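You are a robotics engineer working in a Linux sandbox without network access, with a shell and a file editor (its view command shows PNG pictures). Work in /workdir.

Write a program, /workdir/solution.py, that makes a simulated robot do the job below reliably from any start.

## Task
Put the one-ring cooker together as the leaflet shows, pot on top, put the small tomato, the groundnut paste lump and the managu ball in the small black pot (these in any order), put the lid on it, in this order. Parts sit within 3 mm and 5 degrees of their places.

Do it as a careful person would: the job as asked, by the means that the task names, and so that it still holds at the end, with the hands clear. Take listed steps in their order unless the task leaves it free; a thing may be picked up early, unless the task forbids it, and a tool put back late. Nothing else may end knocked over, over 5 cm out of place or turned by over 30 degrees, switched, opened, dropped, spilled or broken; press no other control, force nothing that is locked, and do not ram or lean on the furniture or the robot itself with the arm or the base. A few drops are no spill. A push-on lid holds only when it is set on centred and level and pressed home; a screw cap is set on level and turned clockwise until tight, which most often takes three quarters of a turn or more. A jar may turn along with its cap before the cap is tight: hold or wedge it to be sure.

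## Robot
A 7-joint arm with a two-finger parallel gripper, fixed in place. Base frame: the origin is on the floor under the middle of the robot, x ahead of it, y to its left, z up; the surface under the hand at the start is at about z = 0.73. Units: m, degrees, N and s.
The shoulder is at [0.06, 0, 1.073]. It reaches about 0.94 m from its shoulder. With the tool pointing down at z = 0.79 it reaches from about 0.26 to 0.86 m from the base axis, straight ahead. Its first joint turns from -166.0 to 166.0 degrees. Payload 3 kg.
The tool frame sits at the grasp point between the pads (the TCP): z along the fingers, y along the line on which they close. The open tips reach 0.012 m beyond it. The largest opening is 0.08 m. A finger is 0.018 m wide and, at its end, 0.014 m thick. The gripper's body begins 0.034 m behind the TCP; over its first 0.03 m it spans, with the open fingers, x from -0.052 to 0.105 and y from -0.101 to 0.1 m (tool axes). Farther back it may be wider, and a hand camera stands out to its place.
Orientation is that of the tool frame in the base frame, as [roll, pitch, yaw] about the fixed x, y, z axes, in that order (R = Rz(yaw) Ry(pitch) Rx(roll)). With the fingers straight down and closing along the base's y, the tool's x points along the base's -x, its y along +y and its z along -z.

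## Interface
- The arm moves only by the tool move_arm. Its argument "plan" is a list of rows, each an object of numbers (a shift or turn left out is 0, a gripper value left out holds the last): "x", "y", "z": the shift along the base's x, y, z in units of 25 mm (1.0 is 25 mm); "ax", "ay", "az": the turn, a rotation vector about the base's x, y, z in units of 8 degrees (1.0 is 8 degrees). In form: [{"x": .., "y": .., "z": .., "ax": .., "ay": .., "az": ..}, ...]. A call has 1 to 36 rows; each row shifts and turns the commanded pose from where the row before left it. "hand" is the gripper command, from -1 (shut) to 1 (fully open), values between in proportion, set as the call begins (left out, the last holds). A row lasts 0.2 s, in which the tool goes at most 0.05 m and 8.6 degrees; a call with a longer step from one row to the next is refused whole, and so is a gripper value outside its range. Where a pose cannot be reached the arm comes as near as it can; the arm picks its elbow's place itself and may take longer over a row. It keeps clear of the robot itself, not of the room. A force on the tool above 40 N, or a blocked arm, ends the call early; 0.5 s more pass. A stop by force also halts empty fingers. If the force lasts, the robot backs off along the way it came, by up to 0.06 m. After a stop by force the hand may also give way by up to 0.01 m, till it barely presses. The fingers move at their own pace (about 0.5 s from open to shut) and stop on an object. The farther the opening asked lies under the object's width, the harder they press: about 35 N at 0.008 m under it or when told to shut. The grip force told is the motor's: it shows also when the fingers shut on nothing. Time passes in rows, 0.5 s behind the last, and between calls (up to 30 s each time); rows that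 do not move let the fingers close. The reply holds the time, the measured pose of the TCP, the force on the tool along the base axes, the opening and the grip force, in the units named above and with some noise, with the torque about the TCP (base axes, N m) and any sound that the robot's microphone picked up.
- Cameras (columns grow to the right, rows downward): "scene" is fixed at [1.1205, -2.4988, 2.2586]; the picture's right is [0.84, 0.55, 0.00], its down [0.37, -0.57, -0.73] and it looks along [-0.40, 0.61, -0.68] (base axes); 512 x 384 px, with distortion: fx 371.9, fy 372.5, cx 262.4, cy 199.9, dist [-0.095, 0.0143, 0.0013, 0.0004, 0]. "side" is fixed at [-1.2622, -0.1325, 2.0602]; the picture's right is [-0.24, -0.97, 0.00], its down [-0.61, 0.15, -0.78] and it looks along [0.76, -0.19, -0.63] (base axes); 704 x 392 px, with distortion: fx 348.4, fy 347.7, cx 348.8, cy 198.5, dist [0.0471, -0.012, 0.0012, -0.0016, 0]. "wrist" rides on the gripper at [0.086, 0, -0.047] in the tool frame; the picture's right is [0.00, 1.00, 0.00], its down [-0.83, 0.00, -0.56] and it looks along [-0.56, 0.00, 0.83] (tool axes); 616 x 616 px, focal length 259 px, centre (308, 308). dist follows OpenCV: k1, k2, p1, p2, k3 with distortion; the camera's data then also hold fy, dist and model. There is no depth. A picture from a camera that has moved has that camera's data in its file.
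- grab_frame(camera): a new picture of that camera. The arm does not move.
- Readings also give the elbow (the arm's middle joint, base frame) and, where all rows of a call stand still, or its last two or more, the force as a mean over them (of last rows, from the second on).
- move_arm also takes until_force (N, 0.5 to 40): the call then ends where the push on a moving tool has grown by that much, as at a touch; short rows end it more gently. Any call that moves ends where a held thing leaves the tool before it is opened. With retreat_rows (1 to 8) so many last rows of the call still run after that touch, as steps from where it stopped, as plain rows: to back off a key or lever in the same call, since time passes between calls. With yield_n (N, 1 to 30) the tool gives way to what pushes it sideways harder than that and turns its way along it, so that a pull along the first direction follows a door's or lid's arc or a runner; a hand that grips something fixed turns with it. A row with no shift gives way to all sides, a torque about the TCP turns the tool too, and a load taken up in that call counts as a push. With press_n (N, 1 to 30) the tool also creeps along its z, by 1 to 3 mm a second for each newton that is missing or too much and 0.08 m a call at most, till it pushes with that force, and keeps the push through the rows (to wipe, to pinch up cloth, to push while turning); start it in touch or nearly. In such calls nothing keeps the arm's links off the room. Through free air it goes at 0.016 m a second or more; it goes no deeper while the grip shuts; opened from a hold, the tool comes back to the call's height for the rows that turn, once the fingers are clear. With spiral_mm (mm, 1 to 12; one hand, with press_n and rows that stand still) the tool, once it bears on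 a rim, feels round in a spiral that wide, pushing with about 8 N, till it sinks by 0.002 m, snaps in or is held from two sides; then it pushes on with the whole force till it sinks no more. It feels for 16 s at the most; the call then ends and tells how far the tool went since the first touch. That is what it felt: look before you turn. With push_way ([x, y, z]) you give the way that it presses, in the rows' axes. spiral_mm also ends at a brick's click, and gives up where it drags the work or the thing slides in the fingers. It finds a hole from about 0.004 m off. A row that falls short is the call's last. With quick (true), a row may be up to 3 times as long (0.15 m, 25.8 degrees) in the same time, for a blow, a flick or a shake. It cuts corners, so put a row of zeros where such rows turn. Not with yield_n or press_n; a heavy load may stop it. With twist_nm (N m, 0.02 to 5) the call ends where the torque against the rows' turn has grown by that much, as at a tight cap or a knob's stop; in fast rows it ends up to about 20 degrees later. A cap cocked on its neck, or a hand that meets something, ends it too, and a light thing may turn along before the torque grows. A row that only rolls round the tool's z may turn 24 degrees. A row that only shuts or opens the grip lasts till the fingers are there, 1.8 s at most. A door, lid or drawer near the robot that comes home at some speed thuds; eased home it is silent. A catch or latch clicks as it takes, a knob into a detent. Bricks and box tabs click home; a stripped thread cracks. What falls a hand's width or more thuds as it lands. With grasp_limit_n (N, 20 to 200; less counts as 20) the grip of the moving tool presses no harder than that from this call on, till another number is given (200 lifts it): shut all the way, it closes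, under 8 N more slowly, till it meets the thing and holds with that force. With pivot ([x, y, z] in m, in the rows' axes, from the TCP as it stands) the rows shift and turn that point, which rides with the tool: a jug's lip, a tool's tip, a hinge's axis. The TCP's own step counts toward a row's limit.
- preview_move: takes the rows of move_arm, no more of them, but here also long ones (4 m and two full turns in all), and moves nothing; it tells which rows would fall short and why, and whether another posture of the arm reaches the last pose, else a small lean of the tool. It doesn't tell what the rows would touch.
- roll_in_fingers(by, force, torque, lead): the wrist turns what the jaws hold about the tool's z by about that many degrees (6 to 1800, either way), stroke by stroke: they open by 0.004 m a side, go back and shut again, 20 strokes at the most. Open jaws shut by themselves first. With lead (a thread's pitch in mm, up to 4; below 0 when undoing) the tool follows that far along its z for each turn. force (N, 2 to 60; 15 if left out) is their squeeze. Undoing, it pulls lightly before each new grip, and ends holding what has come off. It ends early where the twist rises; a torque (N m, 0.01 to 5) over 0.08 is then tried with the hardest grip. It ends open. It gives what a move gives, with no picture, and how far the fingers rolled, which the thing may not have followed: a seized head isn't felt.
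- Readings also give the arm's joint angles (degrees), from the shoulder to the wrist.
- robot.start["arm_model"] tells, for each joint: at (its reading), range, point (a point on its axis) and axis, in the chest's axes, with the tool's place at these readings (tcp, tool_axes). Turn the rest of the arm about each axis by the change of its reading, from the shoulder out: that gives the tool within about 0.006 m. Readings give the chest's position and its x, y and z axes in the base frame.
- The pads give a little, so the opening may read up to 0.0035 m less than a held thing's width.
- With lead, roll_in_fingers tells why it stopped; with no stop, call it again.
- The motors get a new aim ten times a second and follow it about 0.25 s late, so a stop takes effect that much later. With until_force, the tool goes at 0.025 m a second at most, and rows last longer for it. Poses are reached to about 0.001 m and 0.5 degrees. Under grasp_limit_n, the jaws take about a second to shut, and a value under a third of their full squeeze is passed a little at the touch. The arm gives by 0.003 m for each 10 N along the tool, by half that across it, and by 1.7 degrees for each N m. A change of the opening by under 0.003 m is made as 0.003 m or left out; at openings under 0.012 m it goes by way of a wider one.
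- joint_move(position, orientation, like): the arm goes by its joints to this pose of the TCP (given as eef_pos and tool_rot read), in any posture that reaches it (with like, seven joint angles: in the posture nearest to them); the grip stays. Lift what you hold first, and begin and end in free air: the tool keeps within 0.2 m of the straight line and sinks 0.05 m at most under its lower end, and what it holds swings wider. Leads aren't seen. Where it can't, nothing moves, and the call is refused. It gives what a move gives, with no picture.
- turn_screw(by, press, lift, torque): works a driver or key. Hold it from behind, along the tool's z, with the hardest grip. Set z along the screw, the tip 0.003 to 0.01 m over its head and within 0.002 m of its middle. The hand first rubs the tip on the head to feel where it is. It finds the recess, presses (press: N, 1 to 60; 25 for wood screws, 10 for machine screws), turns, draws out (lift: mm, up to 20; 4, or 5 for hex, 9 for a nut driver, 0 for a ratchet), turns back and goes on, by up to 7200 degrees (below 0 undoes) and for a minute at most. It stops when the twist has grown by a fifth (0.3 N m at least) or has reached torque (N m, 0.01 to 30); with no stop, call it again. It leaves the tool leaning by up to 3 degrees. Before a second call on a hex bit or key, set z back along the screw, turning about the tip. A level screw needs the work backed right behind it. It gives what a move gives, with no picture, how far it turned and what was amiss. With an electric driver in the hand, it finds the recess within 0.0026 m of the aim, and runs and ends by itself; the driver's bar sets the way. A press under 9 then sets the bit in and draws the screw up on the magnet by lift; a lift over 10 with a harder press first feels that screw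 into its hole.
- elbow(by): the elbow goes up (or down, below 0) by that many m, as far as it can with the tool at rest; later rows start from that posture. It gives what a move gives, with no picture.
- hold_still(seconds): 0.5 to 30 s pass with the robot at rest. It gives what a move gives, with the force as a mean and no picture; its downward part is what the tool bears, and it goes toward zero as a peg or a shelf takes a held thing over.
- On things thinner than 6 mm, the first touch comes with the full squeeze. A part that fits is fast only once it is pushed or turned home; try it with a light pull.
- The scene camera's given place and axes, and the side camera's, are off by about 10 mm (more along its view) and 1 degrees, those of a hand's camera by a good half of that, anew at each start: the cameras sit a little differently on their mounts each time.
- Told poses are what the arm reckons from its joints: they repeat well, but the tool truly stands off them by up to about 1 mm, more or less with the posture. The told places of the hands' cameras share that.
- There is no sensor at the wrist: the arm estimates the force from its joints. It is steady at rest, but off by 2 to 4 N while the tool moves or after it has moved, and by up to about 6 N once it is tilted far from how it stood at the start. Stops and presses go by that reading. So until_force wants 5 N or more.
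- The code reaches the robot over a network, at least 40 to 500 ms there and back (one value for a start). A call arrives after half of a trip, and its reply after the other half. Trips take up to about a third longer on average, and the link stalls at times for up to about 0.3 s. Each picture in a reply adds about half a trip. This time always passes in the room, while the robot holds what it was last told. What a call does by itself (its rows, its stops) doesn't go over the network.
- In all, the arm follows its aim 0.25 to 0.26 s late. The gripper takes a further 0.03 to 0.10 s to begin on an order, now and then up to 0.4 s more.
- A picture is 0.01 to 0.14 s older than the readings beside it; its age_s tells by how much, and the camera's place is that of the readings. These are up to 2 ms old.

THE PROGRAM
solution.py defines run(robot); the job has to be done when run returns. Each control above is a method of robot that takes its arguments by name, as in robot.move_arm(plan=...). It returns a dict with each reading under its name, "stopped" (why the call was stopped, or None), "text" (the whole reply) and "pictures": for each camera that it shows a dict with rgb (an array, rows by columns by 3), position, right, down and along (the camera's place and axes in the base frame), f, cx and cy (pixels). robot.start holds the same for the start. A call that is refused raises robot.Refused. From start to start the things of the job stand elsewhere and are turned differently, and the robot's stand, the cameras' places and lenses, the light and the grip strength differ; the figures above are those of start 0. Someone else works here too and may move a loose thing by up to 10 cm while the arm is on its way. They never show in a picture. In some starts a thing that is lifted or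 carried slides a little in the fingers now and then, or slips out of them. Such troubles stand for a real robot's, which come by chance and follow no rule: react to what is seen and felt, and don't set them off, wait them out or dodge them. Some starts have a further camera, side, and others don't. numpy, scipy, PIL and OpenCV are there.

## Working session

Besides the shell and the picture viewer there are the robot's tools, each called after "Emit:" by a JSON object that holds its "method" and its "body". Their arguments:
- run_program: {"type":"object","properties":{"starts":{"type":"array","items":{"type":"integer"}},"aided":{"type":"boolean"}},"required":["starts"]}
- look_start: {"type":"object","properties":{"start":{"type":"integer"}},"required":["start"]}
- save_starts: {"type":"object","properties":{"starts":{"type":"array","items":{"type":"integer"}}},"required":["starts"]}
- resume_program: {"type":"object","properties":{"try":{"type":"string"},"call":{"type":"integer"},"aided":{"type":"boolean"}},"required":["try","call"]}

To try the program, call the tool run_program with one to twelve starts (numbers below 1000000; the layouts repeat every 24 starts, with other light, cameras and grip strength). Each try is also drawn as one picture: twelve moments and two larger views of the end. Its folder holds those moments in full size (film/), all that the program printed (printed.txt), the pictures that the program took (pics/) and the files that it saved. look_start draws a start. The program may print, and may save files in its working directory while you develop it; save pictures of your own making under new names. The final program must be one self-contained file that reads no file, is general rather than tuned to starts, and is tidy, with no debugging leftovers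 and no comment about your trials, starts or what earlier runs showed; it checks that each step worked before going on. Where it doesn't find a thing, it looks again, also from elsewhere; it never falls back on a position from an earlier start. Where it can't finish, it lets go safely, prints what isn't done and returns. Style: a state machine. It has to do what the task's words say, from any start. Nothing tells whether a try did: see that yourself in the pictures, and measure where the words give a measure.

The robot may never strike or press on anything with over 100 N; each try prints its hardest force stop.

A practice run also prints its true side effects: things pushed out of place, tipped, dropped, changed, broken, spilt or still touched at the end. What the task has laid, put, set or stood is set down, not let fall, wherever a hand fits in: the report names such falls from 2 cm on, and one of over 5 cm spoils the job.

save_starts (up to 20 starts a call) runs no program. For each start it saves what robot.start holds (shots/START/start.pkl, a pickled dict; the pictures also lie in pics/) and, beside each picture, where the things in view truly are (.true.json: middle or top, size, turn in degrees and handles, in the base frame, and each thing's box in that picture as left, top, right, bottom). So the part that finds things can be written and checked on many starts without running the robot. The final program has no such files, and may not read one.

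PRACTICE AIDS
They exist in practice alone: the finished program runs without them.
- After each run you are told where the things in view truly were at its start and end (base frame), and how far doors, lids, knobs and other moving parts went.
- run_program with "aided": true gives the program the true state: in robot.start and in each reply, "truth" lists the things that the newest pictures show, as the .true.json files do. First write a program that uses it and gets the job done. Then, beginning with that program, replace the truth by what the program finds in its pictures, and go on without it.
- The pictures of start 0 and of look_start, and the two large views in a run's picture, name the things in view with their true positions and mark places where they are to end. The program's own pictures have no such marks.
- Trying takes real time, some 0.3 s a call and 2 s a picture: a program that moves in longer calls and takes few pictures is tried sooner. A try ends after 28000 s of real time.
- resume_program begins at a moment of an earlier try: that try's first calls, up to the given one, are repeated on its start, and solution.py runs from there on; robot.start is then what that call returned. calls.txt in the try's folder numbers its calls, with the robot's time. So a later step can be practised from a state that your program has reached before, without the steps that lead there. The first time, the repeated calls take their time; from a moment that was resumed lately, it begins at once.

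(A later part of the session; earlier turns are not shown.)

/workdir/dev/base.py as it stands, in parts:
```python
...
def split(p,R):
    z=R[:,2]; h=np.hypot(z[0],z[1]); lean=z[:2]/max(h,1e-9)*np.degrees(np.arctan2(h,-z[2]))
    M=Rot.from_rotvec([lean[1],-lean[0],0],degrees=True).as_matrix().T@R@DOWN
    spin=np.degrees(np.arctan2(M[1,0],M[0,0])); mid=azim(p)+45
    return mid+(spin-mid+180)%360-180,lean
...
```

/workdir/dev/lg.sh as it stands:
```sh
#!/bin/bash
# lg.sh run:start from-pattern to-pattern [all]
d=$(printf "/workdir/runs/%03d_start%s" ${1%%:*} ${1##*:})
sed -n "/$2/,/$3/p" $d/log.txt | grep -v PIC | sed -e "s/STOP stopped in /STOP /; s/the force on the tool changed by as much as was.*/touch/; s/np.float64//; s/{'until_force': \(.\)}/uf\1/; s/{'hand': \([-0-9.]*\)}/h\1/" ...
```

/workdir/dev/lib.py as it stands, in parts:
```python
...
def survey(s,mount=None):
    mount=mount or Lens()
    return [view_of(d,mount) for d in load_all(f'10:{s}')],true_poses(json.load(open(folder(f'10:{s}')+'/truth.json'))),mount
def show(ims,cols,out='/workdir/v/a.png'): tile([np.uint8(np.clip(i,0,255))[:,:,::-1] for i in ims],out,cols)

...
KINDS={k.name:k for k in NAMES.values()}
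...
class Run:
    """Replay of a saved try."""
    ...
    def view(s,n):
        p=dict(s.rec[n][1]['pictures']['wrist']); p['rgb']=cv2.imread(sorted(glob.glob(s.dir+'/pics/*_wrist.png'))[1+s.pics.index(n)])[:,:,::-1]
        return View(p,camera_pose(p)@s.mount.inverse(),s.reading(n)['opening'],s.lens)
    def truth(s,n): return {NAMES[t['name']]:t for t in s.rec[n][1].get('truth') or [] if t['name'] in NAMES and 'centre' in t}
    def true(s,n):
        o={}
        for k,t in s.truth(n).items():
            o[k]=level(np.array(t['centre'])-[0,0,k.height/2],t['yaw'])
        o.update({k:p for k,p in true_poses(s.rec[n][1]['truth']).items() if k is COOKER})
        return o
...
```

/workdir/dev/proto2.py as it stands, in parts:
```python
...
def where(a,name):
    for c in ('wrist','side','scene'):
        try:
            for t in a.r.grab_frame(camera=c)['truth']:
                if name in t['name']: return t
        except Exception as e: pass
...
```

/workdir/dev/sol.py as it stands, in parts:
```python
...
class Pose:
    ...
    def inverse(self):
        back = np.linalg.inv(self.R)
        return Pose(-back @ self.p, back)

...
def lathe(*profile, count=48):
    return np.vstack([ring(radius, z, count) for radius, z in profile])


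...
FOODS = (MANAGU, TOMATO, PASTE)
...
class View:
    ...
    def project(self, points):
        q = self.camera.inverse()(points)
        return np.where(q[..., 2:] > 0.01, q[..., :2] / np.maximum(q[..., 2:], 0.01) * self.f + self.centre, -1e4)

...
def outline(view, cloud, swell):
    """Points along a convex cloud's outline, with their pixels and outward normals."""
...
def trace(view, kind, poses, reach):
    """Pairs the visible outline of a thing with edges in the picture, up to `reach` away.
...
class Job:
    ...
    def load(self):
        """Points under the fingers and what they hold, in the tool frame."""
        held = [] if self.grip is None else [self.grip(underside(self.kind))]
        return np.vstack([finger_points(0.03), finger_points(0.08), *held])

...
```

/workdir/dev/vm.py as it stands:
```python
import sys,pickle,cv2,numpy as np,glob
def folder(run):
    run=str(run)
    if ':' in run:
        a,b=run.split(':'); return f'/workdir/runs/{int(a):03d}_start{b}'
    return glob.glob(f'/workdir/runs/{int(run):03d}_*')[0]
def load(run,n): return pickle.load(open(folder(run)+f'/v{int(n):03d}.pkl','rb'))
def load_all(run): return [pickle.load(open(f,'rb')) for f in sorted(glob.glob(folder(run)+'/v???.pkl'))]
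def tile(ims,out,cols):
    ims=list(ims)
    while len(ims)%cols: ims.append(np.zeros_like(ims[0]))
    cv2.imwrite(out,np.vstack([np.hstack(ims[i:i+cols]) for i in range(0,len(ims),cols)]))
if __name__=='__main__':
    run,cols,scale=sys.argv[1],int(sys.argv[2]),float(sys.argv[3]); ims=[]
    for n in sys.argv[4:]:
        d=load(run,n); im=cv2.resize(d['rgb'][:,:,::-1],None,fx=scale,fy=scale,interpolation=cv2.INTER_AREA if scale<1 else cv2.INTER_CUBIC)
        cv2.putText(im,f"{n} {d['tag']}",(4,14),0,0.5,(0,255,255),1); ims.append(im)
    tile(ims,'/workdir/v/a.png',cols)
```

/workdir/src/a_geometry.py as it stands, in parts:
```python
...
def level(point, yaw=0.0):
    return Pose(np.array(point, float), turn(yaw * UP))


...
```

```bash
cd /workdir/dev; ./lg.sh 24:101 "== survey" "finish" | grep -v '^  #.*[0-9]\]  *$' | cut -c1-170 | head -150
```

```text
== survey  -> CHOOSE cpu12.4
bias [0.67 0.18 0.  ] [ 0.01 -0.04  0.02]
mount [ 0.21 -1.81 -6.48] [ 0.83 -0.31 -0.01]
    cooker [0.8006, -0.0194, 0.73] y0.0 t0.0 err[0.6, 0.6, 0.0] dy0.0 tt0
    burner crown [0.6814, 0.1592, 0.73] y-0.0 t0.0 err[0.4, 0.2, 0.5] dy6.0 tt0
    burner cap [0.8658, 0.3289, 0.73] y-0.0 t0.0 err[-0.2, 0.9, 0.5] dy2.0 tt0
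    pan support [0.5373, 0.166, 0.73] y0.3 t0.0 err[0.3, 0.0, 0.0] dy0.3 tt0
    pot [0.6343, -0.2771, 0.73] y69.9 t0.0 err[1.3, -0.1, -0.0] dy0.9 tt0
    managu ball [0.4905, -0.0617, 0.738] y0.0 t0.0 err[-0.5, 1.3, -0.3] dy-4.0 tt0
    tomato [0.4146, -0.0479, 0.738] y0.0 t0.0 err[1.6, -0.9, -0.3] dy6.0 tt0
    groundnut paste [0.571, -0.0795, 0.738] y-0.0 t0.0 err[1.0, -0.5, -0.3] dy-4.0 tt0
    lid [0.8485, -0.2949, 0.73] y-0.0 t0.0 err[0.5, 1.1, -0.5] dy-2.0 tt0
== choose burner crown -> APPROACH cpu0.0
   plan ([14.369, 0.642, 0.749, -50.0, 0.0, 0.0], 2.6, None) cpu0.8
  #21 53.3s n0 {'by': 0.2} [0.6802, 0.159, 0.8492] s-64 p-0.1 r-0.1 w0.0739 g0.1 F[-0.8, 1.2, 1.4]   el-14 
   track burner crown True [0.6812, 0.1601, 0.73] y-0.0 t0.0 0.98/129 c0.84 err[0.2, 1.1, 0.5] dy6.0 tt0
   locate cooker False
   track burner crown True [0.681, 0.1597, 0.73] y-0.0 t0.0 0.98/115 c0.70 err[0.0, 0.7, 0.5] dy6.0 tt0
== approach burner crown -> GRASP cpu1.6
== grasp burner crown -> CARRY cpu0.0
  #29 67.7s n0 {'by': 0.2} [0.8002, -0.0198, 0.8612] s-49 p-0.1 r0.0 w0.0573 g33.9 F[-1.4, 1.7, 1.1]   el-12 
== carry burner crown -> SET_DOWN cpu0.1
   held True [0.8011, -0.0196, 0.8426] y-6.5 t0.2 slid [-0.2  0.  -0.2] 0.95/94 c0.64 err[1.1, 1.4, 0.1] dy-0.5 tt0
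   measure cooker [0.8007, -0.0187, 0.73] y0.0 t0.0 0.90/308 c0.56 err[0.7, 1.3, 0.0] dy0.0 tt0
   held True [0.8007, -0.0186, 0.842] y-0.6 t0.4 slid [-0.2  0.  -0.3] 0.94/94 c0.63 err[0.8, 1.4, 0.5] dy-0.6 tt0
   measure cooker [0.8006, -0.0188, 0.73] y0.0 t0.0 0.91/303 c0.55 err[0.6, 1.2, 0.0] dy0.0 tt0
  #34 75.8s n23 uf5 [0.8002, -0.0192, 0.8109] s-41 p0.1 r-0.3 w0.0573 g34.1 F[0.7, 0.3, 2.1] STOP row 15: touch
== set_down burner crown -> VERIFY cpu0.7
   measure cooker [0.8006, -0.0192, 0.73] y0.0 t0.0 0.86/674 c0.70 err[0.6, 0.8, 0.0] dy0.0 tt0
   track burner crown True [0.801, -0.0192, 0.792] y0.5 t0.0 0.96/246 c0.83 err[1.0, 0.8, 0.5] dy-0.5 tt0
   seated burner crown True [ 0.4  0.  -0. ] [0.801, -0.0192, 0.792] y0.5 t0.0
== verify burner crown -> CHOOSE cpu0.8
== choose burner cap -> APPROACH cpu0.0
   plan ([22.211, 0.867, 0.75, 200.0, 36.0, -0.0], 3.23, None) cpu0.1
  #43 95.7s n0 {'by': 0.2} [0.8625, 0.3277, 0.9805] s178 p35.6 r-0.1 w0.0723 g0.0 F[-1.3, 1.3, 0.9]   el13 
   track burner cap True [0.8662, 0.3291, 0.73] y-0.0 t0.0 0.91/89 c0.98 err[0.2, 1.1, 0.5] dy2.0 tt0
   locate burner cap True [0.7824, 0.3379, 0.73] y-0.0 t0.0 0.82/44 c0.93 err[10.4, 1.9, 0.5] dy1.0 tt0
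   track burner cap True [0.7824, 0.3379, 0.73] y-0.0 t0.0 0.82/44 c0.93 err[10.4, 1.9, 0.5] dy1.0 tt0
== approach burner cap -> APPROACH cpu0.6
   plan ([24.982, 0.797, 0.749, 90.0, -15.0, -0.0], 1.05, None) cpu0.4
   locate burner cap True [0.7724, 0.3368, 0.73] y-0.0 t0.0 0.79/77 c0.98 err[0.4, 0.8, 0.5] dy1.0 tt0
   track burner cap True [0.7724, 0.3368, 0.73] y-0.0 t0.0 0.79/77 c0.98 err[0.4, 0.8, 0.5] dy1.0 tt0
== approach burner cap -> APPROACH cpu0.8
   plan ([25.217, 0.787, 0.749, 90.0, -15.0, 0.0], 0.7, None) cpu0.6
   track burner cap True [0.7722, 0.3367, 0.73] y-0.0 t0.0 0.83/77 c0.98 err[0.2, 0.7, 0.5] dy1.0 tt0
   track burner cap True [0.7721, 0.3368, 0.73] y-0.0 t0.0 0.81/64 c0.96 err[0.1, 0.8, 0.5] dy1.0 tt0
== approach burner cap -> GRASP cpu1.1
== grasp burner cap -> CARRY cpu0.0
== carry burner cap -> SET_DOWN cpu0.1
   held True [0.8007, -0.0193, 0.8561] y-14.7 t0.2 slid [0.1 0.  0.4] 0.80/45 c0.60 err[0.7, 0.7, -0.4] dy0.3 tt1
   measure burner crown [0.801, -0.0193, 0.792] y0.5 t0.0 0.94/109 c0.76 err[1.0, 0.7, 0.5] dy-0.5 tt0
  #63 133.1s n23 uf5 [0.8006, -0.021, 0.8273] s77 p-15.5 r-0.0 w0.0541 g33.9 F[-0.5, -0.3, 2.4] STOP row 15: touch
== set_down burner cap -> VERIFY cpu0.3
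   measure burner crown [0.801, -0.0193, 0.792] y0.5 t0.0 0.00/0 c0.01 err[1.0, 0.7, 0.5] dy-0.5 tt0
   track burner cap True [0.8014, -0.0193, 0.8049] y-14.6 t1.1 1.00/86 c0.98 err[0.2, 0.7, -0.6] dy0.4 tt0
   seated burner cap True [ 0.4 -0.  -1.1] [0.8014, -0.0193, 0.8049] y-14.6 t1.1
== verify burner cap -> CHOOSE cpu0.7
== choose pan support -> APPROACH cpu0.0
   plan ([23.964, 0.522, 0.771, 90.268, 0.0, -0.0], 0.0, None) cpu0.1
   track pan support True [0.5372, 0.1662, 0.73] y0.3 t0.0 0.97/939 c0.87 err[0.2, 0.2, 0.0] dy0.3 tt0
   track pan support True [0.5373, 0.1659, 0.73] y0.2 t0.0 0.97/843 c0.86 err[0.3, -0.1, -0.0] dy0.2 tt0
== approach pan support -> GRASP cpu0.9
== grasp pan support -> CARRY cpu0.0
== carry pan support -> SET_DOWN cpu0.1
   held True [0.8006, -0.0185, 0.837] y-0.1 t0.5 slid [-0.5  0.1  0.4] 0.98/619 c0.88 err[0.7, 1.3, 0.0] dy-0.1 tt0
   measure cooker [0.8006, -0.0192, 0.73] y0.1 t0.0 1.00/268 c0.51 err[0.6, 0.8, 0.0] dy0.1 tt0
  #82 171.7s n23 uf5 [0.8005, 0.0265, 0.8293] s88 p0.2 r-0.0 w0.0058 g33.9 F[-0.9, -0.1, -0.6] STOP row 16: touch
== set_down pan support -> VERIFY cpu0.6
   measure cooker [0.8006, -0.0192, 0.73] y0.0 t0.0 0.77/545 c0.64 err[0.6, 0.8, 0.0] dy0.0 tt0
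   track pan support True [0.8012, -0.0189, 0.788] y-0.3 t0.0 0.80/481 c0.88 err[1.2, 1.1, 0.0] dy-0.3 tt0
   seated pan support True [ 0.6  0.3 -0. ] [0.8012, -0.0189, 0.788] y-0.3 t0.0
== verify pan support -> CHOOSE cpu1.1
== choose pot -> APPROACH cpu0.0
   plan ([-31.166, 0.586, 0.79, 109.896, -0.0, 0.0], 0.0, None) cpu0.0
   track pot True [0.6337, -0.2761, 0.73] y69.3 t0.0 0.92/298 c0.93 err[0.7, 0.9, -0.0] dy0.3 tt0
   track pot True [0.6339, -0.2763, 0.73] y69.2 t0.0 0.93/201 c0.93 err[0.9, 0.7, -0.0] dy0.2 tt0
== approach pot -> GRASP cpu0.7
== grasp pot -> CARRY cpu0.0
== carry pot -> SET_DOWN cpu0.1
   held True [0.7989, -0.0165, 0.8859] y93.2 t0.8 slid [-3.7  0.6 -0.5] 0.99/152 c0.96 err[0.4, 0.5, -0.1] dy0.2 tt1
   measure cooker [0.8007, -0.0193, 0.73] y0.0 t0.0 0.91/171 c0.33 err[0.7, 0.7, 0.0] dy0.0 tt0
   measure pan support [0.8013, -0.0193, 0.788] y-0.5 t0.0 0.63/98 c0.93 err[1.3, 0.7, 0.0] dy-0.5 tt0
   held True [0.8, -0.0192, 0.8841] y90.6 t0.2 slid [-3.8  0.7 -0.5] 1.00/153 c0.97 err[0.1, 0.9, 0.1] dy-0.4 tt0
   measure cooker [0.8009, -0.0193, 0.73] y0.0 t0.0 0.99/167 c0.33 err[0.9, 0.7, 0.0] dy0.0 tt0
   measure pan support [0.8009, -0.0187, 0.788] y-0.1 t0.0 0.73/93 c0.90 err[0.9, 1.3, 0.0] dy-0.1 tt0
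  #102 212.0s n23 uf5 [0.7427, -0.0669, 0.8942] s132 p-0.5 r5.1 w0.0035 g34.2 F[-2.1, 1.1, -0.7] STOP row 15: touch
== set_down pot -> VERIFY cpu2.2
   measure cooker [0.8008, -0.0193, 0.73] y-0.0 t0.0 0.80/289 c0.39 err[0.8, 0.7, 0.0] dy-0.0 tt0
   measure pan support [0.8014, -0.0184, 0.788] y-0.1 t0.0 0.91/82 c0.85 err[1.4, 1.6, 0.0] dy-0.1 tt0
   track pot True [0.8013, -0.0186, 0.834] y89.8 t0.0 0.80/574 c0.93 err[0.3, 1.4, 0.0] dy-0.2 tt0
   seated pot True [ 0.1  0.3 -0. ] [0.8013, -0.0186, 0.834] y89.8 t0.0
== verify pot -> CHOOSE cpu1.3
== choose managu ball -> APPROACH cpu0.0
   plan ([-8.159, 0.435, 0.765, 0.0, 0.0, -0.0], 0.0, None) cpu0.4
   track managu ball True [0.4897, -0.062, 0.738] y0.0 t0.0 1.00/71 c0.77 err[-1.3, 1.0, -0.3] dy-4.0 tt0
   track managu ball True [0.4884, -0.0619, 0.738] y0.0 t0.0 0.94/66 c0.79 err[-2.6, 1.1, -0.3] dy-4.0 tt0
== approach managu ball -> GRASP cpu1.0
  #131 263.7s n13 {'until_force': 10} [0.4878, -0.0626, 0.7666] s8 p-0.1 r0.1 w0.0528 g0.0 F[-0.7, 1.3, 2.5] STOP row 12: touch
  #139 279.1s n13 {'until_force': 10} [0.4884, -0.0627, 0.7668] s9 p0.0 r0.4 w0.048 g0.1 F[-1.7, 0.6, 1.4] STOP row 12: touch
  #143 285.7s n12 {'until_force': 10} [0.4871, -0.063, 0.7694] s8 p-0.1 r-0.0 w0.048 g2.6 F[-2.4, 0.4, 1.5] STOP row 11: touch
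== grasp managu ball -> RECOVER cpu0.1
== recover managu ball -> APPROACH cpu0.0
   plan ([-8.219, 0.433, 0.765, 130.0, -0.0, 0.0], 0.0, None) cpu0.4
   track managu ball True [0.4935, -0.0642, 0.738] y0.0 t0.0 0.93/71 c0.85 err[1.5, -0.2, -0.3] dy1.0 tt0
== approach managu ball -> APPROACH cpu0.7
   plan ([-8.428, 0.438, 0.765, 20.0, 0.0, -0.0], 0.0, None) cpu0.4
   track managu ball True [0.4908, -0.064, 0.738] y0.0 t0.0 0.97/71 c0.80 err[-1.2, 0.0, -0.3] dy1.0 tt0
   track managu ball True [0.4896, -0.0652, 0.738] y0.0 t0.0 0.85/67 c0.83 err[-2.4, -1.2, -0.3] dy1.0 tt0
== approach managu ball -> GRASP cpu1.0
== grasp managu ball -> CARRY cpu0.1
== carry managu ball -> SET_DOWN cpu0.4
   held True [0.772, -0.0015, 0.909] y-49.7 t0.2 slid [ 2.6  0.  -3.9] 0.57/46 c0.33 err[-6.0, 4.6, 8.6] dy1.3 tt33
   measure cooker [0.8009, -0.0192, 0.73] y0.0 t0.0 0.98/177 c0.40 err[0.9, 0.8, 0.0] dy0.0 tt0
   measure pot [0.8016, -0.0185, 0.834] y90.1 t0.0 0.76/207 c0.67 err[0.6, 1.5, 0.0] dy0.1 tt0
== set_down managu ball -> VERIFY cpu0.8
   measure cooker [0.8008, -0.0192, 0.73] y0.0 t0.0 1.00/69 c0.10 err[0.8, 0.8, 0.0] dy0.0 tt0
   measure pot [0.8006, -0.0189, 0.834] y90.0 t0.0 1.00/305 c0.83 err[0.6, 1.1, -0.0] dy-0.0 tt0
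   locate managu ball True [0.7607, 0.0003, 0.838] y0.0 t0.0 0.45/62 c0.66 err[-0.3, -0.7, -0.3] dy3.0 tt0
   seated pot True [-0.5 -0.1 -0. ] [0.8006, -0.0189, 0.834] y90.0 t0.0
== verify managu ball -> CHOOSE cpu0.5
== choose tomato -> APPROACH cpu0.0
   plan ([-7.699, 0.358, 0.764, 0.0, -0.0, -0.0], 0.0, None) cpu0.4
   track tomato True [0.4147, -0.0493, 0.738] y0.0 t0.0 1.00/67 c0.83 err[1.7, 0.7, 0.7] dy6.0 tt8
   locate cooker False
   track tomato True [0.4123, -0.0492, 0.738] y0.0 t0.0 0.81/63 c0.83 err[-0.7, 0.8, 0.7] dy6.0 tt8
== approach tomato -> GRASP cpu1.1
== grasp tomato -> CARRY cpu0.0
== carry tomato -> SET_DOWN cpu0.4
   held True [0.8163, 0.0062, 0.9082] y60.3 t0.2 slid [ 5.8 -0.4 -2.6] 0.84/45 c0.89 err[-2.7, -5.8, 3.9] dy-1.7 tt6
   measure cooker [0.8008, -0.0192, 0.73] y0.0 t0.0 0.00/0 c0.00 err[0.8, 0.8, 0.0] dy0.0 tt0
   measure pot [0.8008, -0.0186, 0.834] y90.0 t0.0 1.00/227 c0.73 err[0.8, 1.4, 0.0] dy0.0 tt0
== set_down tomato -> VERIFY cpu0.8
   measure cooker [0.8007, -0.0192, 0.73] y0.0 t0.0 1.00/69 c0.10 err[0.7, 0.8, 0.0] dy0.0 tt0
   measure pot [0.8008, -0.0189, 0.834] y89.9 t0.0 1.00/306 c0.73 err[0.8, 1.1, 0.0] dy-0.1 tt0
   locate managu ball False
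   locate tomato True [0.819, 0.0132, 0.838] y0.0 t0.0 1.00/58 c0.83 err[0.0, 0.2, 0.7] dy-2.0 tt8
   seated pot True [-0.2 -0.1 -0. ] [0.8008, -0.0189, 0.834] y89.9 t0.0
== verify tomato -> CHOOSE cpu0.6
== choose groundnut paste -> APPROACH cpu0.0
   plan ([-8.838, 0.517, 0.762, -0.0, -0.0, -0.0], 0.0, None) cpu0.4
   track groundnut paste True [0.5691, -0.0776, 0.738] y-0.0 t0.0 1.00/66 c0.88 err[-0.9, 1.4, -0.3] dy-4.0 tt0
   track groundnut paste True [0.5693, -0.0781, 0.738] y-0.0 t0.0 0.98/62 c0.73 err[-0.7, 0.9, -0.3] dy-4.0 tt0
== approach groundnut paste -> GRASP cpu0.9
  #234 470.1s n12 {'until_force': 10} [0.5687, -0.0788, 0.7647] s9 p-0.1 r0.0 w0.0454 g0.2 F[-1.2, 0.0, 1.0] STOP row 12: touch
  #238 477.0s n12 {'until_force': 10} [0.5688, -0.0788, 0.7662] s9 p-0.2 r0.0 w0.0442 g0.2 F[-1.7, 1.7, 1.4] STOP row 10: touch
== grasp groundnut paste -> RECOVER cpu0.1
== recover groundnut paste -> APPROACH cpu0.0
   plan ([-8.721, 0.515, 0.762, 30.0, -0.0, 0.0], 0.0, None) cpu0.5
   track groundnut paste True [0.5698, -0.0799, 0.738] y-0.0 t0.0 1.00/66 c0.93 err[-0.2, 0.1, -0.3] dy-4.0 tt0
   track groundnut paste True [0.5694, -0.0799, 0.738] y-0.0 t0.0 1.00/62 c0.77 err[-0.6, 0.1, -0.3] dy-4.0 tt0
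```

```bash
cd /workdir/dev; cat lib.py; cat ../src/c_vision.py
```

```text
import sys,glob,json,types,time
sys.path.insert(0,'/workdir/dev')
from vm import *
def source(): return ''.join(open(f).read() for f in sorted(glob.glob('/workdir/src/?_*.py')))
open('/workdir/dev/sol.py','w').write(source())
from sol import *
NAMES={'one-ring cooker':COOKER,'burner crown':CROWN,'little burner cap':CAP,'square pan support':SUPPORT,'small black pot':POT,'steel pot lid':LID,'small tomato':TOMATO,'groundnut paste lump':PASTE,'managu ball':MANAGU}
def tool_of(r): return Pose(np.array(r['eef_pos']),Rotation.from_euler('xyz',r['tool_rot'],degrees=True).as_matrix())
def view_of(d,mount): 
    v=View(d,tool_of(d['reading']),d['reading']['opening'],mount); v.tag=d.get('tag'); return v
def true_poses(T):
    o={}
    for t in (T.values() if isinstance(T,dict) else T):
        k=NAMES.get(t['name'])
        if k and 'centre' in t:
            p=np.array([*t['centre'][:2],t['foot_top_z'][0]]); yaw=t['yaw']
            if k is COOKER: yaw+=90; p+=0.002*unit(yaw)
            o[k]=level(p,yaw)
    return o
STARTS=[48,49,51,53,57,58,61,62,65,66,67,71]
def survey(s,mount=None):
    mount=mount or Lens()
    return [view_of(d,mount) for d in load_all(f'10:{s}')],true_poses(json.load(open(folder(f'10:{s}')+'/truth.json'))),mount
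def show(ims,cols,out='/workdir/v/a.png'): tile([np.uint8(np.clip(i,0,255))[:,:,::-1] for i in ims],out,cols)

def draw(v,poses,reach=0.001,zoom=1,kinds=None):
    im=cv2.resize(255*(v.rgb/255)**0.8,None,fx=zoom,fy=zoom,interpolation=cv2.INTER_CUBIC)
    e=cv2.Canny(np.uint8(cv2.resize(v.clear,None,fx=zoom,fy=zoom)*255),50,100)>0; im[e]=(255,255,0)
    for k in kinds or poses:
        P,n,o,sc=trace(v,k,poses,reach); px=(v.project(P)+0.5)*zoom
        for p,oo,s in zip(px,o,sc):
            x,y=int(p[0]),int(p[1]); im[y:y+2,x:x+2]=(0,255,0) if abs(oo)<2*np.hypot(0.4,k.roughness*s) else (255,0,255)
    return im
def mstr(m): return f"{np.round(m.p*1000,2)} {np.round(Rotation.from_matrix(m.R).as_rotvec(degrees=True),3)}"
KINDS={k.name:k for k in NAMES.values()}
def calibrated(s):
    V,T,L=survey(s); m,P=pickle.load(open('/workdir/dev/cal10.pkl','rb'))[s]
    L.mount=m; L.calibrated=True
    for v in V: v.mask_hand()
    return V,{KINDS[k]:p for k,p in P.items()},T,L
COL={'table':(0,120,0),'steel':(120,160,255),'black':(40,40,40),'brown':(140,70,0),'white':(255,255,255),'red':(255,0,0),'leaf':(0,255,0),'tan':(255,200,0)}
def classes(v):
    im=sum(v.paints[k][...,None]*np.array(c) for k,c in COL.items()); return im+(1-sum(v.paints.values()))[...,None]*np.array([160,0,160])

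class Run:
    """Replay of a saved try."""
    def __init__(s,name):
        s.dir=folder(name); s.rec=pickle.load(open(s.dir+'/rec.pkl','rb'))
        mp,mR,table,s.bias,P,s.bits,s.seen,s.centre=pickle.load(open(s.dir+'/survey.pkl','rb'))
        s.lens=Lens(); s.lens.mount=Pose(mp,mR); s.lens.table=table; s.lens.calibrated=True
        s.poses={KINDS[k]:Pose(*v) for k,v in P.items()}
        d=s.rec[0][1]; s.mount=Pose(CAMERA,tool_of(d).R.T@camera_pose(d['pictures']['wrist']).R)
        s.pics=[i for i,(n,d) in enumerate(s.rec) if n=='grab_frame']
    def reading(s,n): return next(d for _,d in s.rec[n::-1] if 'eef_pos' in d)
    def view(s,n):
        p=dict(s.rec[n][1]['pictures']['wrist']); p['rgb']=cv2.imread(sorted(glob.glob(s.dir+'/pics/*_wrist.png'))[1+s.pics.index(n)])[:,:,::-1]
        return View(p,camera_pose(p)@s.mount.inverse(),s.reading(n)['opening'],s.lens)
    def truth(s,n): return {NAMES[t['name']]:t for t in s.rec[n][1].get('truth') or [] if t['name'] in NAMES and 'centre' in t}
    def true(s,n):
        o={}
        for k,t in s.truth(n).items():
            o[k]=level(np.array(t['centre'])-[0,0,k.height/2],t['yaw'])
        o.update({k:p for k,p in true_poses(s.rec[n][1]['truth']).items() if k is COOKER})
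        return o
    def job(s):
        class Fake: Refused=RuntimeError; start=s.rec[0][1]
        j=Job(Fake()); j.lens=s.lens; j.poses=dict(s.poses); j.clutter=Clutter(s.centre)
        j.clutter.filled=np.unpackbits(s.bits)[:j.clutter.filled.size].reshape(j.clutter.filled.shape)>0; j.clutter.seen=s.seen
        return j
def crop(v,poses,k,zoom=3,half=100,reach=0.001,kinds=None,plain=False):
    im=draw(v,poses,reach,zoom,kinds or [k]) if not plain else cv2.resize(255*(v.rgb/255)**0.8,None,fx=zoom,fy=zoom,interpolation=cv2.INTER_CUBIC)
    c=np.clip(v.project(poses[k]([0,0,k.height/2])),half,616-half).astype(int)
    return im[(c[1]-half)*zoom:(c[1]+half)*zoom,(c[0]-half)*zoom:(c[0]+half)*zoom]

# ------------------------------------------------------------------ pictures

def fingers(opening):
    """The two fingers as point clouds in the tool frame."""
    y = opening / 2
    one = np.vstack([box((-0.009, 0.009), (y, y + 0.012), (-0.01, 0.011)),
                     box((-0.011, 0.011), (y + 0.004, y + 0.026), (-0.04, -0.034))])
    return [one, one * [1, -1, 1]]


def camera_pose(picture):
    u, _, v = np.linalg.svd(np.array([picture[k] for k in ('right', 'down', 'along')]).T)
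    return Pose(np.array(picture['position'], float), u @ v)


class Lens:
    """What all pictures share: the camera's true pose in its told frame, and the table's colour."""

    def __init__(self):
        self.mount = Pose(np.zeros(3))
        self.calibrated = False
        self.table = None


class View:
    """One picture of the wrist camera."""

    def __init__(self, picture, tool, opening, lens):
        self.told = camera_pose(picture)
        self.tool, self.opening, self.lens, self.f = tool, opening, lens, picture['f']
        self.centre = np.array([picture['cx'], picture['cy']]) - 0.5
        self.rgb = np.asarray(picture['rgb'], np.float32)
        self.mask_hand()

    @property
    def camera(self):
        return self.told @ self.lens.mount

    def project(self, points):
        q = self.camera.inverse()(points)
        return np.where(q[..., 2:] > 0.01, q[..., :2] / np.maximum(q[..., 2:], 0.01) * self.f + self.centre, -1e4)

    def mask_hand(self):
        hand = np.zeros(self.rgb.shape[:2], np.uint8)
        for part in (*fingers(self.opening), box((-0.03, 0.022), (-0.1, 0.1), (-0.036, -0.035))):
            cv2.fillConvexPoly(hand, cv2.convexHull(np.int32(self.project(self.tool(part)))), 1)
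        size = 11 if self.lens.calibrated else 55
        self.clear = 1 - np.float32(cv2.dilate(hand, np.ones((size, size), np.uint8)))

    @cached_property
    def colour(self):
        r, g, b = cv2.split(np.log(cv2.GaussianBlur(self.rgb, (0, 0), 0.7) + 4))
        return np.dstack([g - r, b - g, g])

    @cached_property
    def paints(self):
        """For every pixel, how likely each paint is."""
        colour = self.colour - np.float32(self.lens.table)
        odds = {paint: (1 + np.square((colour - np.float32(mean)) / np.float32(spread)).sum(2) / 8) ** -5
                for paint, (mean, spread) in PAINTS.items()}
        total = sum(odds.values()) + 0.004
        return {paint: value / total for paint, value in odds.items()}


def sample(image, pixels, method=cv2.INTER_LINEAR):
    """The image at a grid of pixels; 0 outside it."""
    return cv2.remap(image, np.float32(pixels), None, method)


def hidden(eye, points, pose, faces, margin=0.0015):
    """Which points a convex solid covers as seen from the eye."""
    into = pose.inverse()
    start = into(eye)
    outside = faces[:, :3] @ start + faces[:, 3] - margin
    rate = (into(points) - start) @ faces[:, :3].T
    when = -outside / np.where(abs(rate) < 1e-9, 1e-9, rate)
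    return np.where(rate < 0, when, 0).max(1) < np.where(rate >= 0, when, 1).min(1).clip(max=1)


def through_mouth(eye, points, pot):
    """Which points inside the pot show through its mouth."""
    start, ends = pot.inverse()(eye), pot.inverse()(points)
    crossing = start + (ends - start) * (POT_HEIGHT - start[2]) / (ends[:, 2:] - start[2])
    return np.hypot(*crossing[:, :2].T) < POT_MOUTH - 0.003


def in_pot(pose, pot):
    return gap(pose.p, pot.p) < 0.065 and pot.p[2] - 0.01 < pose.p[2] < pot.p[2] + 0.045


def outline(view, cloud, swell):
    """Points along a convex cloud's outline, with their pixels and outward normals."""
    corners = view.project(cloud)
    if corners.min() <= -1e4:
        return np.zeros((0, 3)), np.zeros((0, 2)), np.zeros((0, 2))
    first = cv2.convexHull(np.float32(corners), returnPoints=False)[:, 0]
    second = np.roll(first, -1)
    sides = corners[second] - corners[first]
    lengths = np.linalg.norm(sides, axis=1)
    ends = np.cumsum(lengths)
    walk = np.arange(1, ends[-1], np.clip(0.002 * view.f / np.linalg.norm(cloud - view.camera.p, axis=1).min(), 2.5, 6))
    k = np.searchsorted(ends, walk)
    share = ((ends[k] - walk) / lengths[k])[:, None]
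    points = cloud[first[k]] * share + cloud[second[k]] * (1 - share)
    outward = np.cross(cloud[second[k]] - cloud[first[k]], points - view.camera.p)
    points += swell * outward / np.linalg.norm(outward, axis=1, keepdims=True)
    return points, view.project(points), sides[k, ::-1] * [1, -1] / lengths[k, None]


def find_edges(view, pixels, normals, contrast, span):
    """How far along each normal, within `span` pixels, the edge lies (nan where there is none)."""
    steps = np.arange(-np.ceil(span) - 2.5, np.ceil(span) + 2.6, 0.5)
    across = pixels[:, None] + steps[None, :, None] * normals[:, None]
    sideways = normals[:, None, ::-1] * [1, -1]
    colours = np.mean([sample(view.rgb, across + k * sideways, cv2.INTER_CUBIC) for k in (-1, 0, 1)], axis=0)
    profile = colours @ np.float32(contrast / np.linalg.norm(contrast))
    drop = (profile[:, :-8] + profile[:, 2:-6] - profile[:, 6:-2] - profile[:, 8:]) / 2
    before, slope, after = (profile[:, k:k - 8] - profile[:, k + 2:k - 6] for k in (2, 3, 4))
    peaks, steps = (slope >= before) & (slope >= after) & (slope > 2) & (drop > 6), steps[4:-4]
    best = (peaks * np.sqrt(abs(slope)) / (1 + (steps / span) ** 2)).argmax(1)
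    a, b, c = (values[np.arange(len(best)), best] for values in (before, slope, after))
    return np.where(peaks.any(1), steps[best] + 0.25 * (a - c) / np.minimum(a - 2 * b + c, -1e-6), np.nan)


def trace(view, kind, poses, reach):
    """Pairs the visible outline of a thing with edges in the picture, up to `reach` away.

    Returns the outline's points, pixel normals, edge offsets and the pixels per metre there.
    """
    pose, eye, found = poses[kind], view.camera.p, [np.zeros((0, 7))]
    for edge, apart in zip(kind.edges, kind.apart):
        points, pixels, normals = outline(view, pose(edge.cloud), edge.swell)
        if not len(points):
            continue
        seen = (sample(view.clear, pixels[None])[0] > 0.99) & (abs(pixels - view.centre) < view.centre - 6).all(1)
        seen &= pose.inverse()(points)[:, 2] < edge.below
        for other, there in poses.items():
            rays = points - eye
            miss = np.linalg.norm(np.cross(rays, there.p - eye), axis=1) / np.linalg.norm(rays, axis=1)
            for k, faces in enumerate(other.faces):
                near = seen & (miss < np.hypot(other.radius, other.height) + 0.002)
                if near.any() and (other is not kind or apart[k]):
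                    inside = other is POT and kind in FOODS and in_pot(pose, there)
                    seen[near] = through_mouth(eye, points[near], there) if inside else ~hidden(eye, points[near], there, faces)
        if seen.sum() > 3:
            points, pixels, normals = points[seen], pixels[seen], normals[seen]
            scale = view.f / ((points - eye) @ view.camera.R[:, 2])
            span = np.clip(max(reach, 3 * kind.roughness) * np.median(scale), 1.5, 30)
            offsets = find_edges(view, pixels, normals, edge.contrast, span)
            found.append(np.c_[points, normals, offsets, scale])
    found = np.vstack(found)
    return found[:, :3], found[:, 3:5], found[:, 5], found[:, 6]


NO_TURN = (1e-3, 1e-3, 1e-3)


@dataclass
class Leeway:
    """How far a pose may be off, along and about the axes of `about` (the thing's own if left out)."""
    shifts: tuple = (0.01, 0.01, 1e-5)
    turns: tuple = NO_TURN
    about: Pose = None

    @property
    def stiffness(self):
        return np.array([*self.shifts, *np.radians(self.turns)]) ** -2.0


def resting(kind):
    return Leeway(turns=(1e-3, 1e-3, 5 if kind.period else 1e-3))


def askew(kind):
    return Leeway((0.01, 0.01, 0.01), (10, 10, 5 if kind.period else 1e-3))


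def agreement(views, kind, poses):
    """The share of a thing's visible outline that lies on an edge, and how many points were tried."""
    traces = [trace(view, kind, poses, 0.001) for view in views]
    hits = np.concatenate([abs(offsets) < 2 * np.hypot(0.4, kind.roughness * scale) for _, _, offsets, scale in traces])
    return hits.sum() / max(len(hits), 25), len(hits)


def paint_share(views, kind, pose):
    """How much of the thing's main paint shows where it is taken to be."""
    paint, height, region = kind.marks[0]
    patch = Sheet((0, 0), kind.radius, 0.002).xy.reshape(-1, 2)
    patch = patch[region(*patch.T)]
    points, amount, shown = pose(np.c_[patch, np.full(len(patch), height)]), 0, 1e-6
    for view in views:
        pixels = view.project(points)[None]
        amount += (sample(view.paints[paint], pixels) * sample(view.clear, pixels)).sum()
        shown += sample(view.clear, pixels).sum()
    return amount / shown


def fit(views, poses, free, reach, calibrate=False):
    """The poses after the things in `free` (kind: leeway) are moved until their outlines lie on the edges.

    `reach` is how far off they may be. With `calibrate`, the camera's mount is fitted as well.
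    """
    poses, lens = dict(poses), views[0].lens
    frames = {kind: leeway.about or poses[kind] for kind, leeway in free.items()}
    mount = Leeway((0.01,) * 3, (1,) * 3) if calibrate else Leeway((1e-7,) * 3)
    stiffness = np.concatenate([leeway.stiffness for leeway in (*free.values(), mount)])
    total = np.zeros(len(stiffness))
    for span in (reach, reach, reach / 2, max(reach / 4, 0.001), 0.001, 0.001):
        table = []
        for (n, kind), view in product(enumerate(free), views):
            points, normals, offsets, scale = trace(view, kind, poses, span)
            q = view.camera.inverse()(points)
            slope = np.c_[normals, -(normals * q[:, :2]).sum(1) / q[:, 2]] * scale[:, None]
            pull = slope @ view.camera.R.T @ frames[kind].R
            rows = np.zeros((len(points), len(total)))
            rows[:, 6 * n:6 * n + 6] = np.c_[pull, np.cross(frames[kind].inverse()(points), pull)]
            rows[:, -6:] = -np.c_[slope, np.cross(q, slope)]
            table.append(np.c_[rows, offsets, np.hypot(0.4, kind.roughness * scale), span * scale / 4])
        table = np.vstack(table)
        table = table[np.isfinite(table[:, -3])]
        rows, (offsets, noise, spread) = table[:, :-3], table[:, -3:].T
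        step = np.zeros(len(total))
        for soften in (3, 2, 1, 1, 1):
            misfit = (offsets - rows @ step) / np.maximum(noise, soften * spread)
            weighted = rows.T * 0.2 / (noise * (1 + misfit ** 2)) ** 2
            step = np.linalg.solve(weighted @ rows + np.diag(stiffness), weighted @ offsets - stiffness * total)
        total += step
        changes = [Pose(change[:3], turn(np.degrees(change[3:]))) for change in step.reshape(-1, 6)]
        for kind, change in zip(free, changes):
            poses[kind] = frames[kind] @ change @ frames[kind].inverse() @ poses[kind]
            frames[kind] = frames[kind] @ change
        if calibrate:
            lens.mount = lens.mount @ changes[-1]
    return poses


def best_fit(views, poses, kind, guesses):
    """Fits a thing from each guess (pose, leeway, reach, doubt): the share of its outline and the pose of the best."""
    found = []
    for pose, leeway, reach, doubt in guesses:
        fitted = fit(views, poses | {kind: pose}, {kind: leeway}, reach)
        if reach > 0.006:
            fitted = fit(views, fitted, {kind: leeway}, 0.003)
        share = agreement(views, kind, fitted)[0]
        found.append((share - doubt, share, fitted[kind]))
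    return max(found, key=lambda option: option[0])[1:]


def by_its_teeth(view, crown):
    """The crown's pose, turned about its axis so that its x lies in a gap between two teeth."""
    angles = np.linspace(0, 2 * np.pi, 480, endpoint=False)
    pixels = view.project(crown(ring(0.0283, CROWN.height, len(angles))))[None]
    light = sample(view.rgb[..., 2], pixels)[0]
    ripple = (light - np.roll(light, 10)) * sample(view.clear, pixels)[0]
    teeth = np.degrees(np.angle(ripple @ np.exp(24j * angles))) / 24
    return crown @ level(np.zeros(3), wrap(teeth + 7.5, 15))


class Sheet:
    """A square grid over the table."""

    def __init__(self, centre, half, cell):
        self.cell, self.size = cell, 2 * int(half / cell) + 1
        self.corner = np.array(centre[:2]) - self.size // 2 * cell
        self.xy = self.corner + cell * np.indices((self.size, self.size)).transpose(1, 2, 0)

    def index(self, points):
        return np.clip(np.rint((points[..., :2] - self.corner) / self.cell).astype(int), 0, self.size - 1)

    def pixels(self, view, z):
        return view.project(np.dstack([self.xy, np.full(self.xy.shape[:2], z)]))

    def painted(self, views, paints, z):
        """How likely one of the paints is at the height z of each cell, and whether the cell was seen."""
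        amount = weight = 0
        for view in views:
            pixels = self.pixels(view, z)
            rise = view.camera.p[2] - z
            steepness = rise / np.hypot(np.linalg.norm(self.xy - view.camera.p[:2], axis=2), rise)
            trust = sample(view.clear, pixels) * steepness ** 4 * (steepness > 0.4)
            amount = amount + trust * sample(sum(view.paints[paint] for paint in paints), pixels)
            weight = weight + trust
        return np.float32(amount / np.maximum(weight, 1e-6)), np.float32(weight > 1e-3)


def spot(views, kind, near, within, rest, ground):
    """The places that look most like the thing resting at a height on some ground: [(likeness, pose)]."""
    cell = 0.004 if kind.period else 0.003
    sheet, patch = Sheet(near, within + kind.radius + 0.025, cell), Sheet((0, 0), kind.radius + 0.025, cell)
    layers = [sheet.painted(views, ground if paint == 'ground' else [paint], rest + z) for paint, z, _ in kind.marks]
    yaws = np.arange(0, kind.period or 1, 4)
    scores = np.ones((len(yaws), sheet.size, sheet.size))
    for score, yaw in zip(scores, yaws):
        x, y = (patch.xy @ turn(yaw * UP)[:2, :2]).transpose(2, 0, 1)
        for (amount, seen), (_, _, region) in zip(layers, kind.marks):
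            stencil = np.float32(region(x, y) / region(x, y).sum())
            hit, shown = (cv2.filter2D(a, -1, stencil, borderType=cv2.BORDER_CONSTANT) for a in (amount * seen, seen))
            score *= hit / np.maximum(shown, 0.6)
    best, found = scores.max(0) * (np.linalg.norm(sheet.xy - near[:2], axis=2) < within), []
    for _ in range(3):
        at = np.unravel_index(best.argmax(), best.shape)
        found.append((best[at], level([*sheet.xy[at], rest], yaws[scores[:, at[0], at[1]].argmax()])))
        best[np.linalg.norm(sheet.xy - sheet.xy[at], axis=2) < 0.045] = 0
    return found


def has_bore(views, kind, pose):
    """Whether a disc has a dark hole in its middle, as the mill's burrs have."""
    top, depths = pose([0, 0, kind.height]), []
    patch = Sheet(top, 0.012, 0.001)
    middle = np.linalg.norm(patch.xy - top[:2], axis=2) < 0.007
    for view in views:
        pixels, ray = patch.pixels(view, top[2]), view.camera.p - top
        if sample(view.clear, pixels).min() > 0.99 and ray[2] > 0.7 * np.linalg.norm(ray):
            light = sample(view.colour[..., 2], pixels)
            depths.append(np.median(light[~middle]) - light[middle].min())
    return bool(depths) and np.median(depths) > 0.3


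def table_colour(views):
    """The colour of the table top: what is green beside the hand's grey. None if too little of it shows."""
    colours = np.vstack([view.colour[::4, ::4].reshape(-1, 3) for view in views])
    grey = np.median(np.vstack([view.colour[-40:-10, 100:-100].reshape(-1, 3) for view in views]), axis=0)
    tint = colours - grey
    green = colours[(tint[:, 0] > 0.11) & (tint[:, 1] < 0) & (tint[:, 2] > -1.3)]
    return np.median(green, axis=0) if len(green) > 1500 else None
```

```bash
cd /workdir/dev; cat > t_fb.py <<'E'
from lib import *
import re
ims=[]
for name in ('24:101','24:109'):
    R=Run(name); L=open(R.dir+'/log.txt').read().split('\n')
    seen=set()
    for i,l in enumerate(L):
        m=re.match(r'== approach (managu ball|tomato|groundnut paste) -> GRASP',l)
        if m and m.group(1) not in seen:
            seen.add(m.group(1)); k=KINDS[m.group(1)]
            n=[int(re.match(r'  #(\d+)',x).group(1)) for x in L[i-8:i] if 'PIC' in x][-1]
            v=R.view(n); T=R.true(n)
            im=cv2.resize(255*(v.rgb/255)**0.8,None,fx=3,fy=3,interpolation=cv2.INTER_CUBIC)
            P,px,_=outline(v,T[k](k.edges[0].cloud),0)
            for p in (px+0.5)*3: cv2.circle(im,tuple(np.int32(p)),1,(0,255,255),-1)
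            c=np.int32(v.project(T[k]([0,0,k.height/2]))); h=66
            ims.append(im[(c[1]-h)*3:(c[1]+h)*3,(c[0]-h)*3:(c[0]+h)*3])
show(ims,3)
E
python3 t_fb.py
```

```text
(no output)
```

View /workdir/v/a.png

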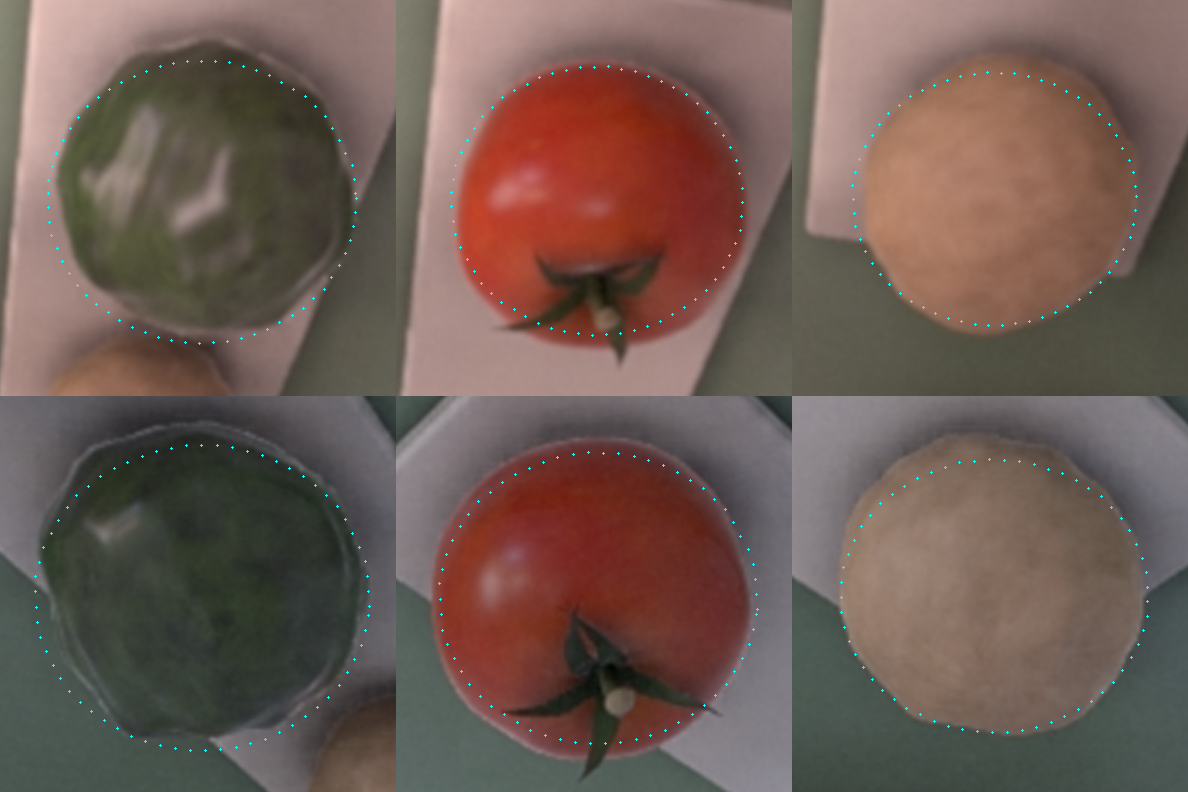

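```bash
cd /workdir/dev; grep -n "def ball" -A8 ../src/a_geometry.py; grep -n "def lathe" -A6 ../src/a_geometry.py; cat > t_shape.py <<'E'
from lib import *
import re,os
from scipy.optimize import least_squares
data={k:[] for k in FOODS}
for d in sorted(glob.glob('/workdir/runs/018_*')+glob.glob('/workdir/runs/024_*')):
    if not os.path.exists(d+'/survey.pkl'): continue
    a,b=os.path.basename(d).split('_start'); R=Run(f'{int(a)}:{b}'); L=open(R.dir+'/log.txt').read().split('\n')
    seen=set()
    for i,l in enumerate(L):
        m=re.match(r'== approach (managu ball|tomato|groundnut paste) -> GRASP',l)
        if m and m.group(1) not in seen:
            seen.add(m.group(1)); k=KINDS[m.group(1)]
            for n in [int(re.match(r'  #(\d+)',x).group(1)) for x in L[i-10:i] if 'PIC' in x][-2:]:
                t=R.truth(n).get(k)
                if t is None or t['tilt']>9 or t['centre'][2]>0.77: continue
                v=R.view(n); T=R.true(n); T[k]=level([*T[k].p[:2],0.738],t['yaw'])
                P,nrm,off,sc=trace(v,k,T,0.004); ok=np.isfinite(off)
                px=v.project(P)[ok]+nrm[ok]*off[ok,None]
                data[k].append((v.camera,v.f,v.centre,T[k],px,sc[ok].mean()))
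pickle.dump({k.name:v for k,v in data.items()},open('shape.pkl','wb'))
print({k.name:len(v) for k,v in data.items()})
E
python3 t_shape.py
```

```text
118:def ball(width, height):
119-    angles = np.radians(np.arange(-75, 76, 15))
120-    return lathe(*zip(width / 2 * np.cos(angles), height / 2 * (1 + np.sin(angles))), count=24)
121-
122-
123-def around(count, *clouds):
124-    return [cloud @ turn(360 / count * k * UP).T for k in range(count) for cloud in clouds]
125-
104:def lathe(*profile, count=48):
105-    return np.vstack([ring(radius, z, count) for radius, z in profile])
106-
107-
108-def box(xs, ys, zs, rounding=0.0):
109-    corners = np.array(list(product(xs, ys, zs)), float)
110-    if not rounding:
{'managu ball': 28, 'tomato': 28, 'groundnut paste': 26}
```

```bash
cd /workdir/dev; cat > t_shape2.py <<'E'
from lib import *
from scipy.optimize import least_squares
D=pickle.load(open('shape.pkl','rb'))
def lump(w,h,belly,full=1,top=1):
    a=np.radians(np.arange(-75,76,15)); e=np.where(a<0,full,top)
    return lathe(*zip(w/2*np.cos(a)**e, belly+np.sign(a)*abs(np.sin(a))**e*np.where(a<0,belly,h-belly)),count=24)
def res(cloud,data):
    out=[]
    for cam,f,c,T,px,sc in data:
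        q=cam.inverse()(T(cloud)); uv=q[:,:2]/q[:,2:]*f+c
        E=ConvexHull(uv).equations
        out.append((px@E[:,:2].T+E[:,2]).max(1)/sc*1000)
    return np.concatenate(out)
for name,data in D.items():
    k=KINDS[name]; w=2*k.radius*1000; h={'managu ball':40,'tomato':38,'groundnut paste':34}[name]
    print(name,'now rms',np.sqrt(np.mean(res(k.edges[0].cloud,data)**2)).round(2))
    for label,f,x0 in (('w,h,belly',lambda x:lump(x[0]/1e3,x[1]/1e3,x[2]/1e3),[w,h,h/2]),
                       ('+full',lambda x:lump(x[0]/1e3,x[1]/1e3,x[2]/1e3,x[3]),[w,h,h/2,1]),
                       ('w,h,full',lambda x:lump(x[0]/1e3,x[1]/1e3,x[1]/2e3,x[2]),[w,h,1]),
                       ('w,h,full,top',lambda x:lump(x[0]/1e3,x[1]/1e3,x[1]/2e3,x[2],x[3]),[w,h,1,1])):
        s=least_squares(lambda x:res(f(x),data),x0,loss='soft_l1',diff_step=1e-3)
        print('   ',label,s.x.round(2),np.sqrt(np.mean(res(f(s.x),data)**2)).round(2))
E
python3 t_shape2.py
```

```text
managu ball now rms 2.14
    w,h,belly [51.9  38.12 13.6 ] 1.18
    +full [51.09 36.71 16.55  0.65] 1.16
    w,h,full [50.84 35.76  0.58] 1.17
    w,h,full,top [50.85 36.24  0.58  1.04] 1.17
tomato now rms 1.32
    w,h,belly [50.24 41.17 15.65] 0.91
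    +full [49.18 39.29 19.86  0.62] 0.84
    w,h,full [49.2  39.4   0.63] 0.84
    w,h,full,top [49.2  39.19  0.63  0.98] 0.84
groundnut paste now rms 1.4
    w,h,belly [48.95 35.62 12.38] 0.9
    +full [48.83 35.49 12.75  0.92] 0.9
    w,h,full [48.11 33.17  0.6 ] 0.95
    w,h,full,top [48.05 34.99  0.56  1.15] 0.95
```

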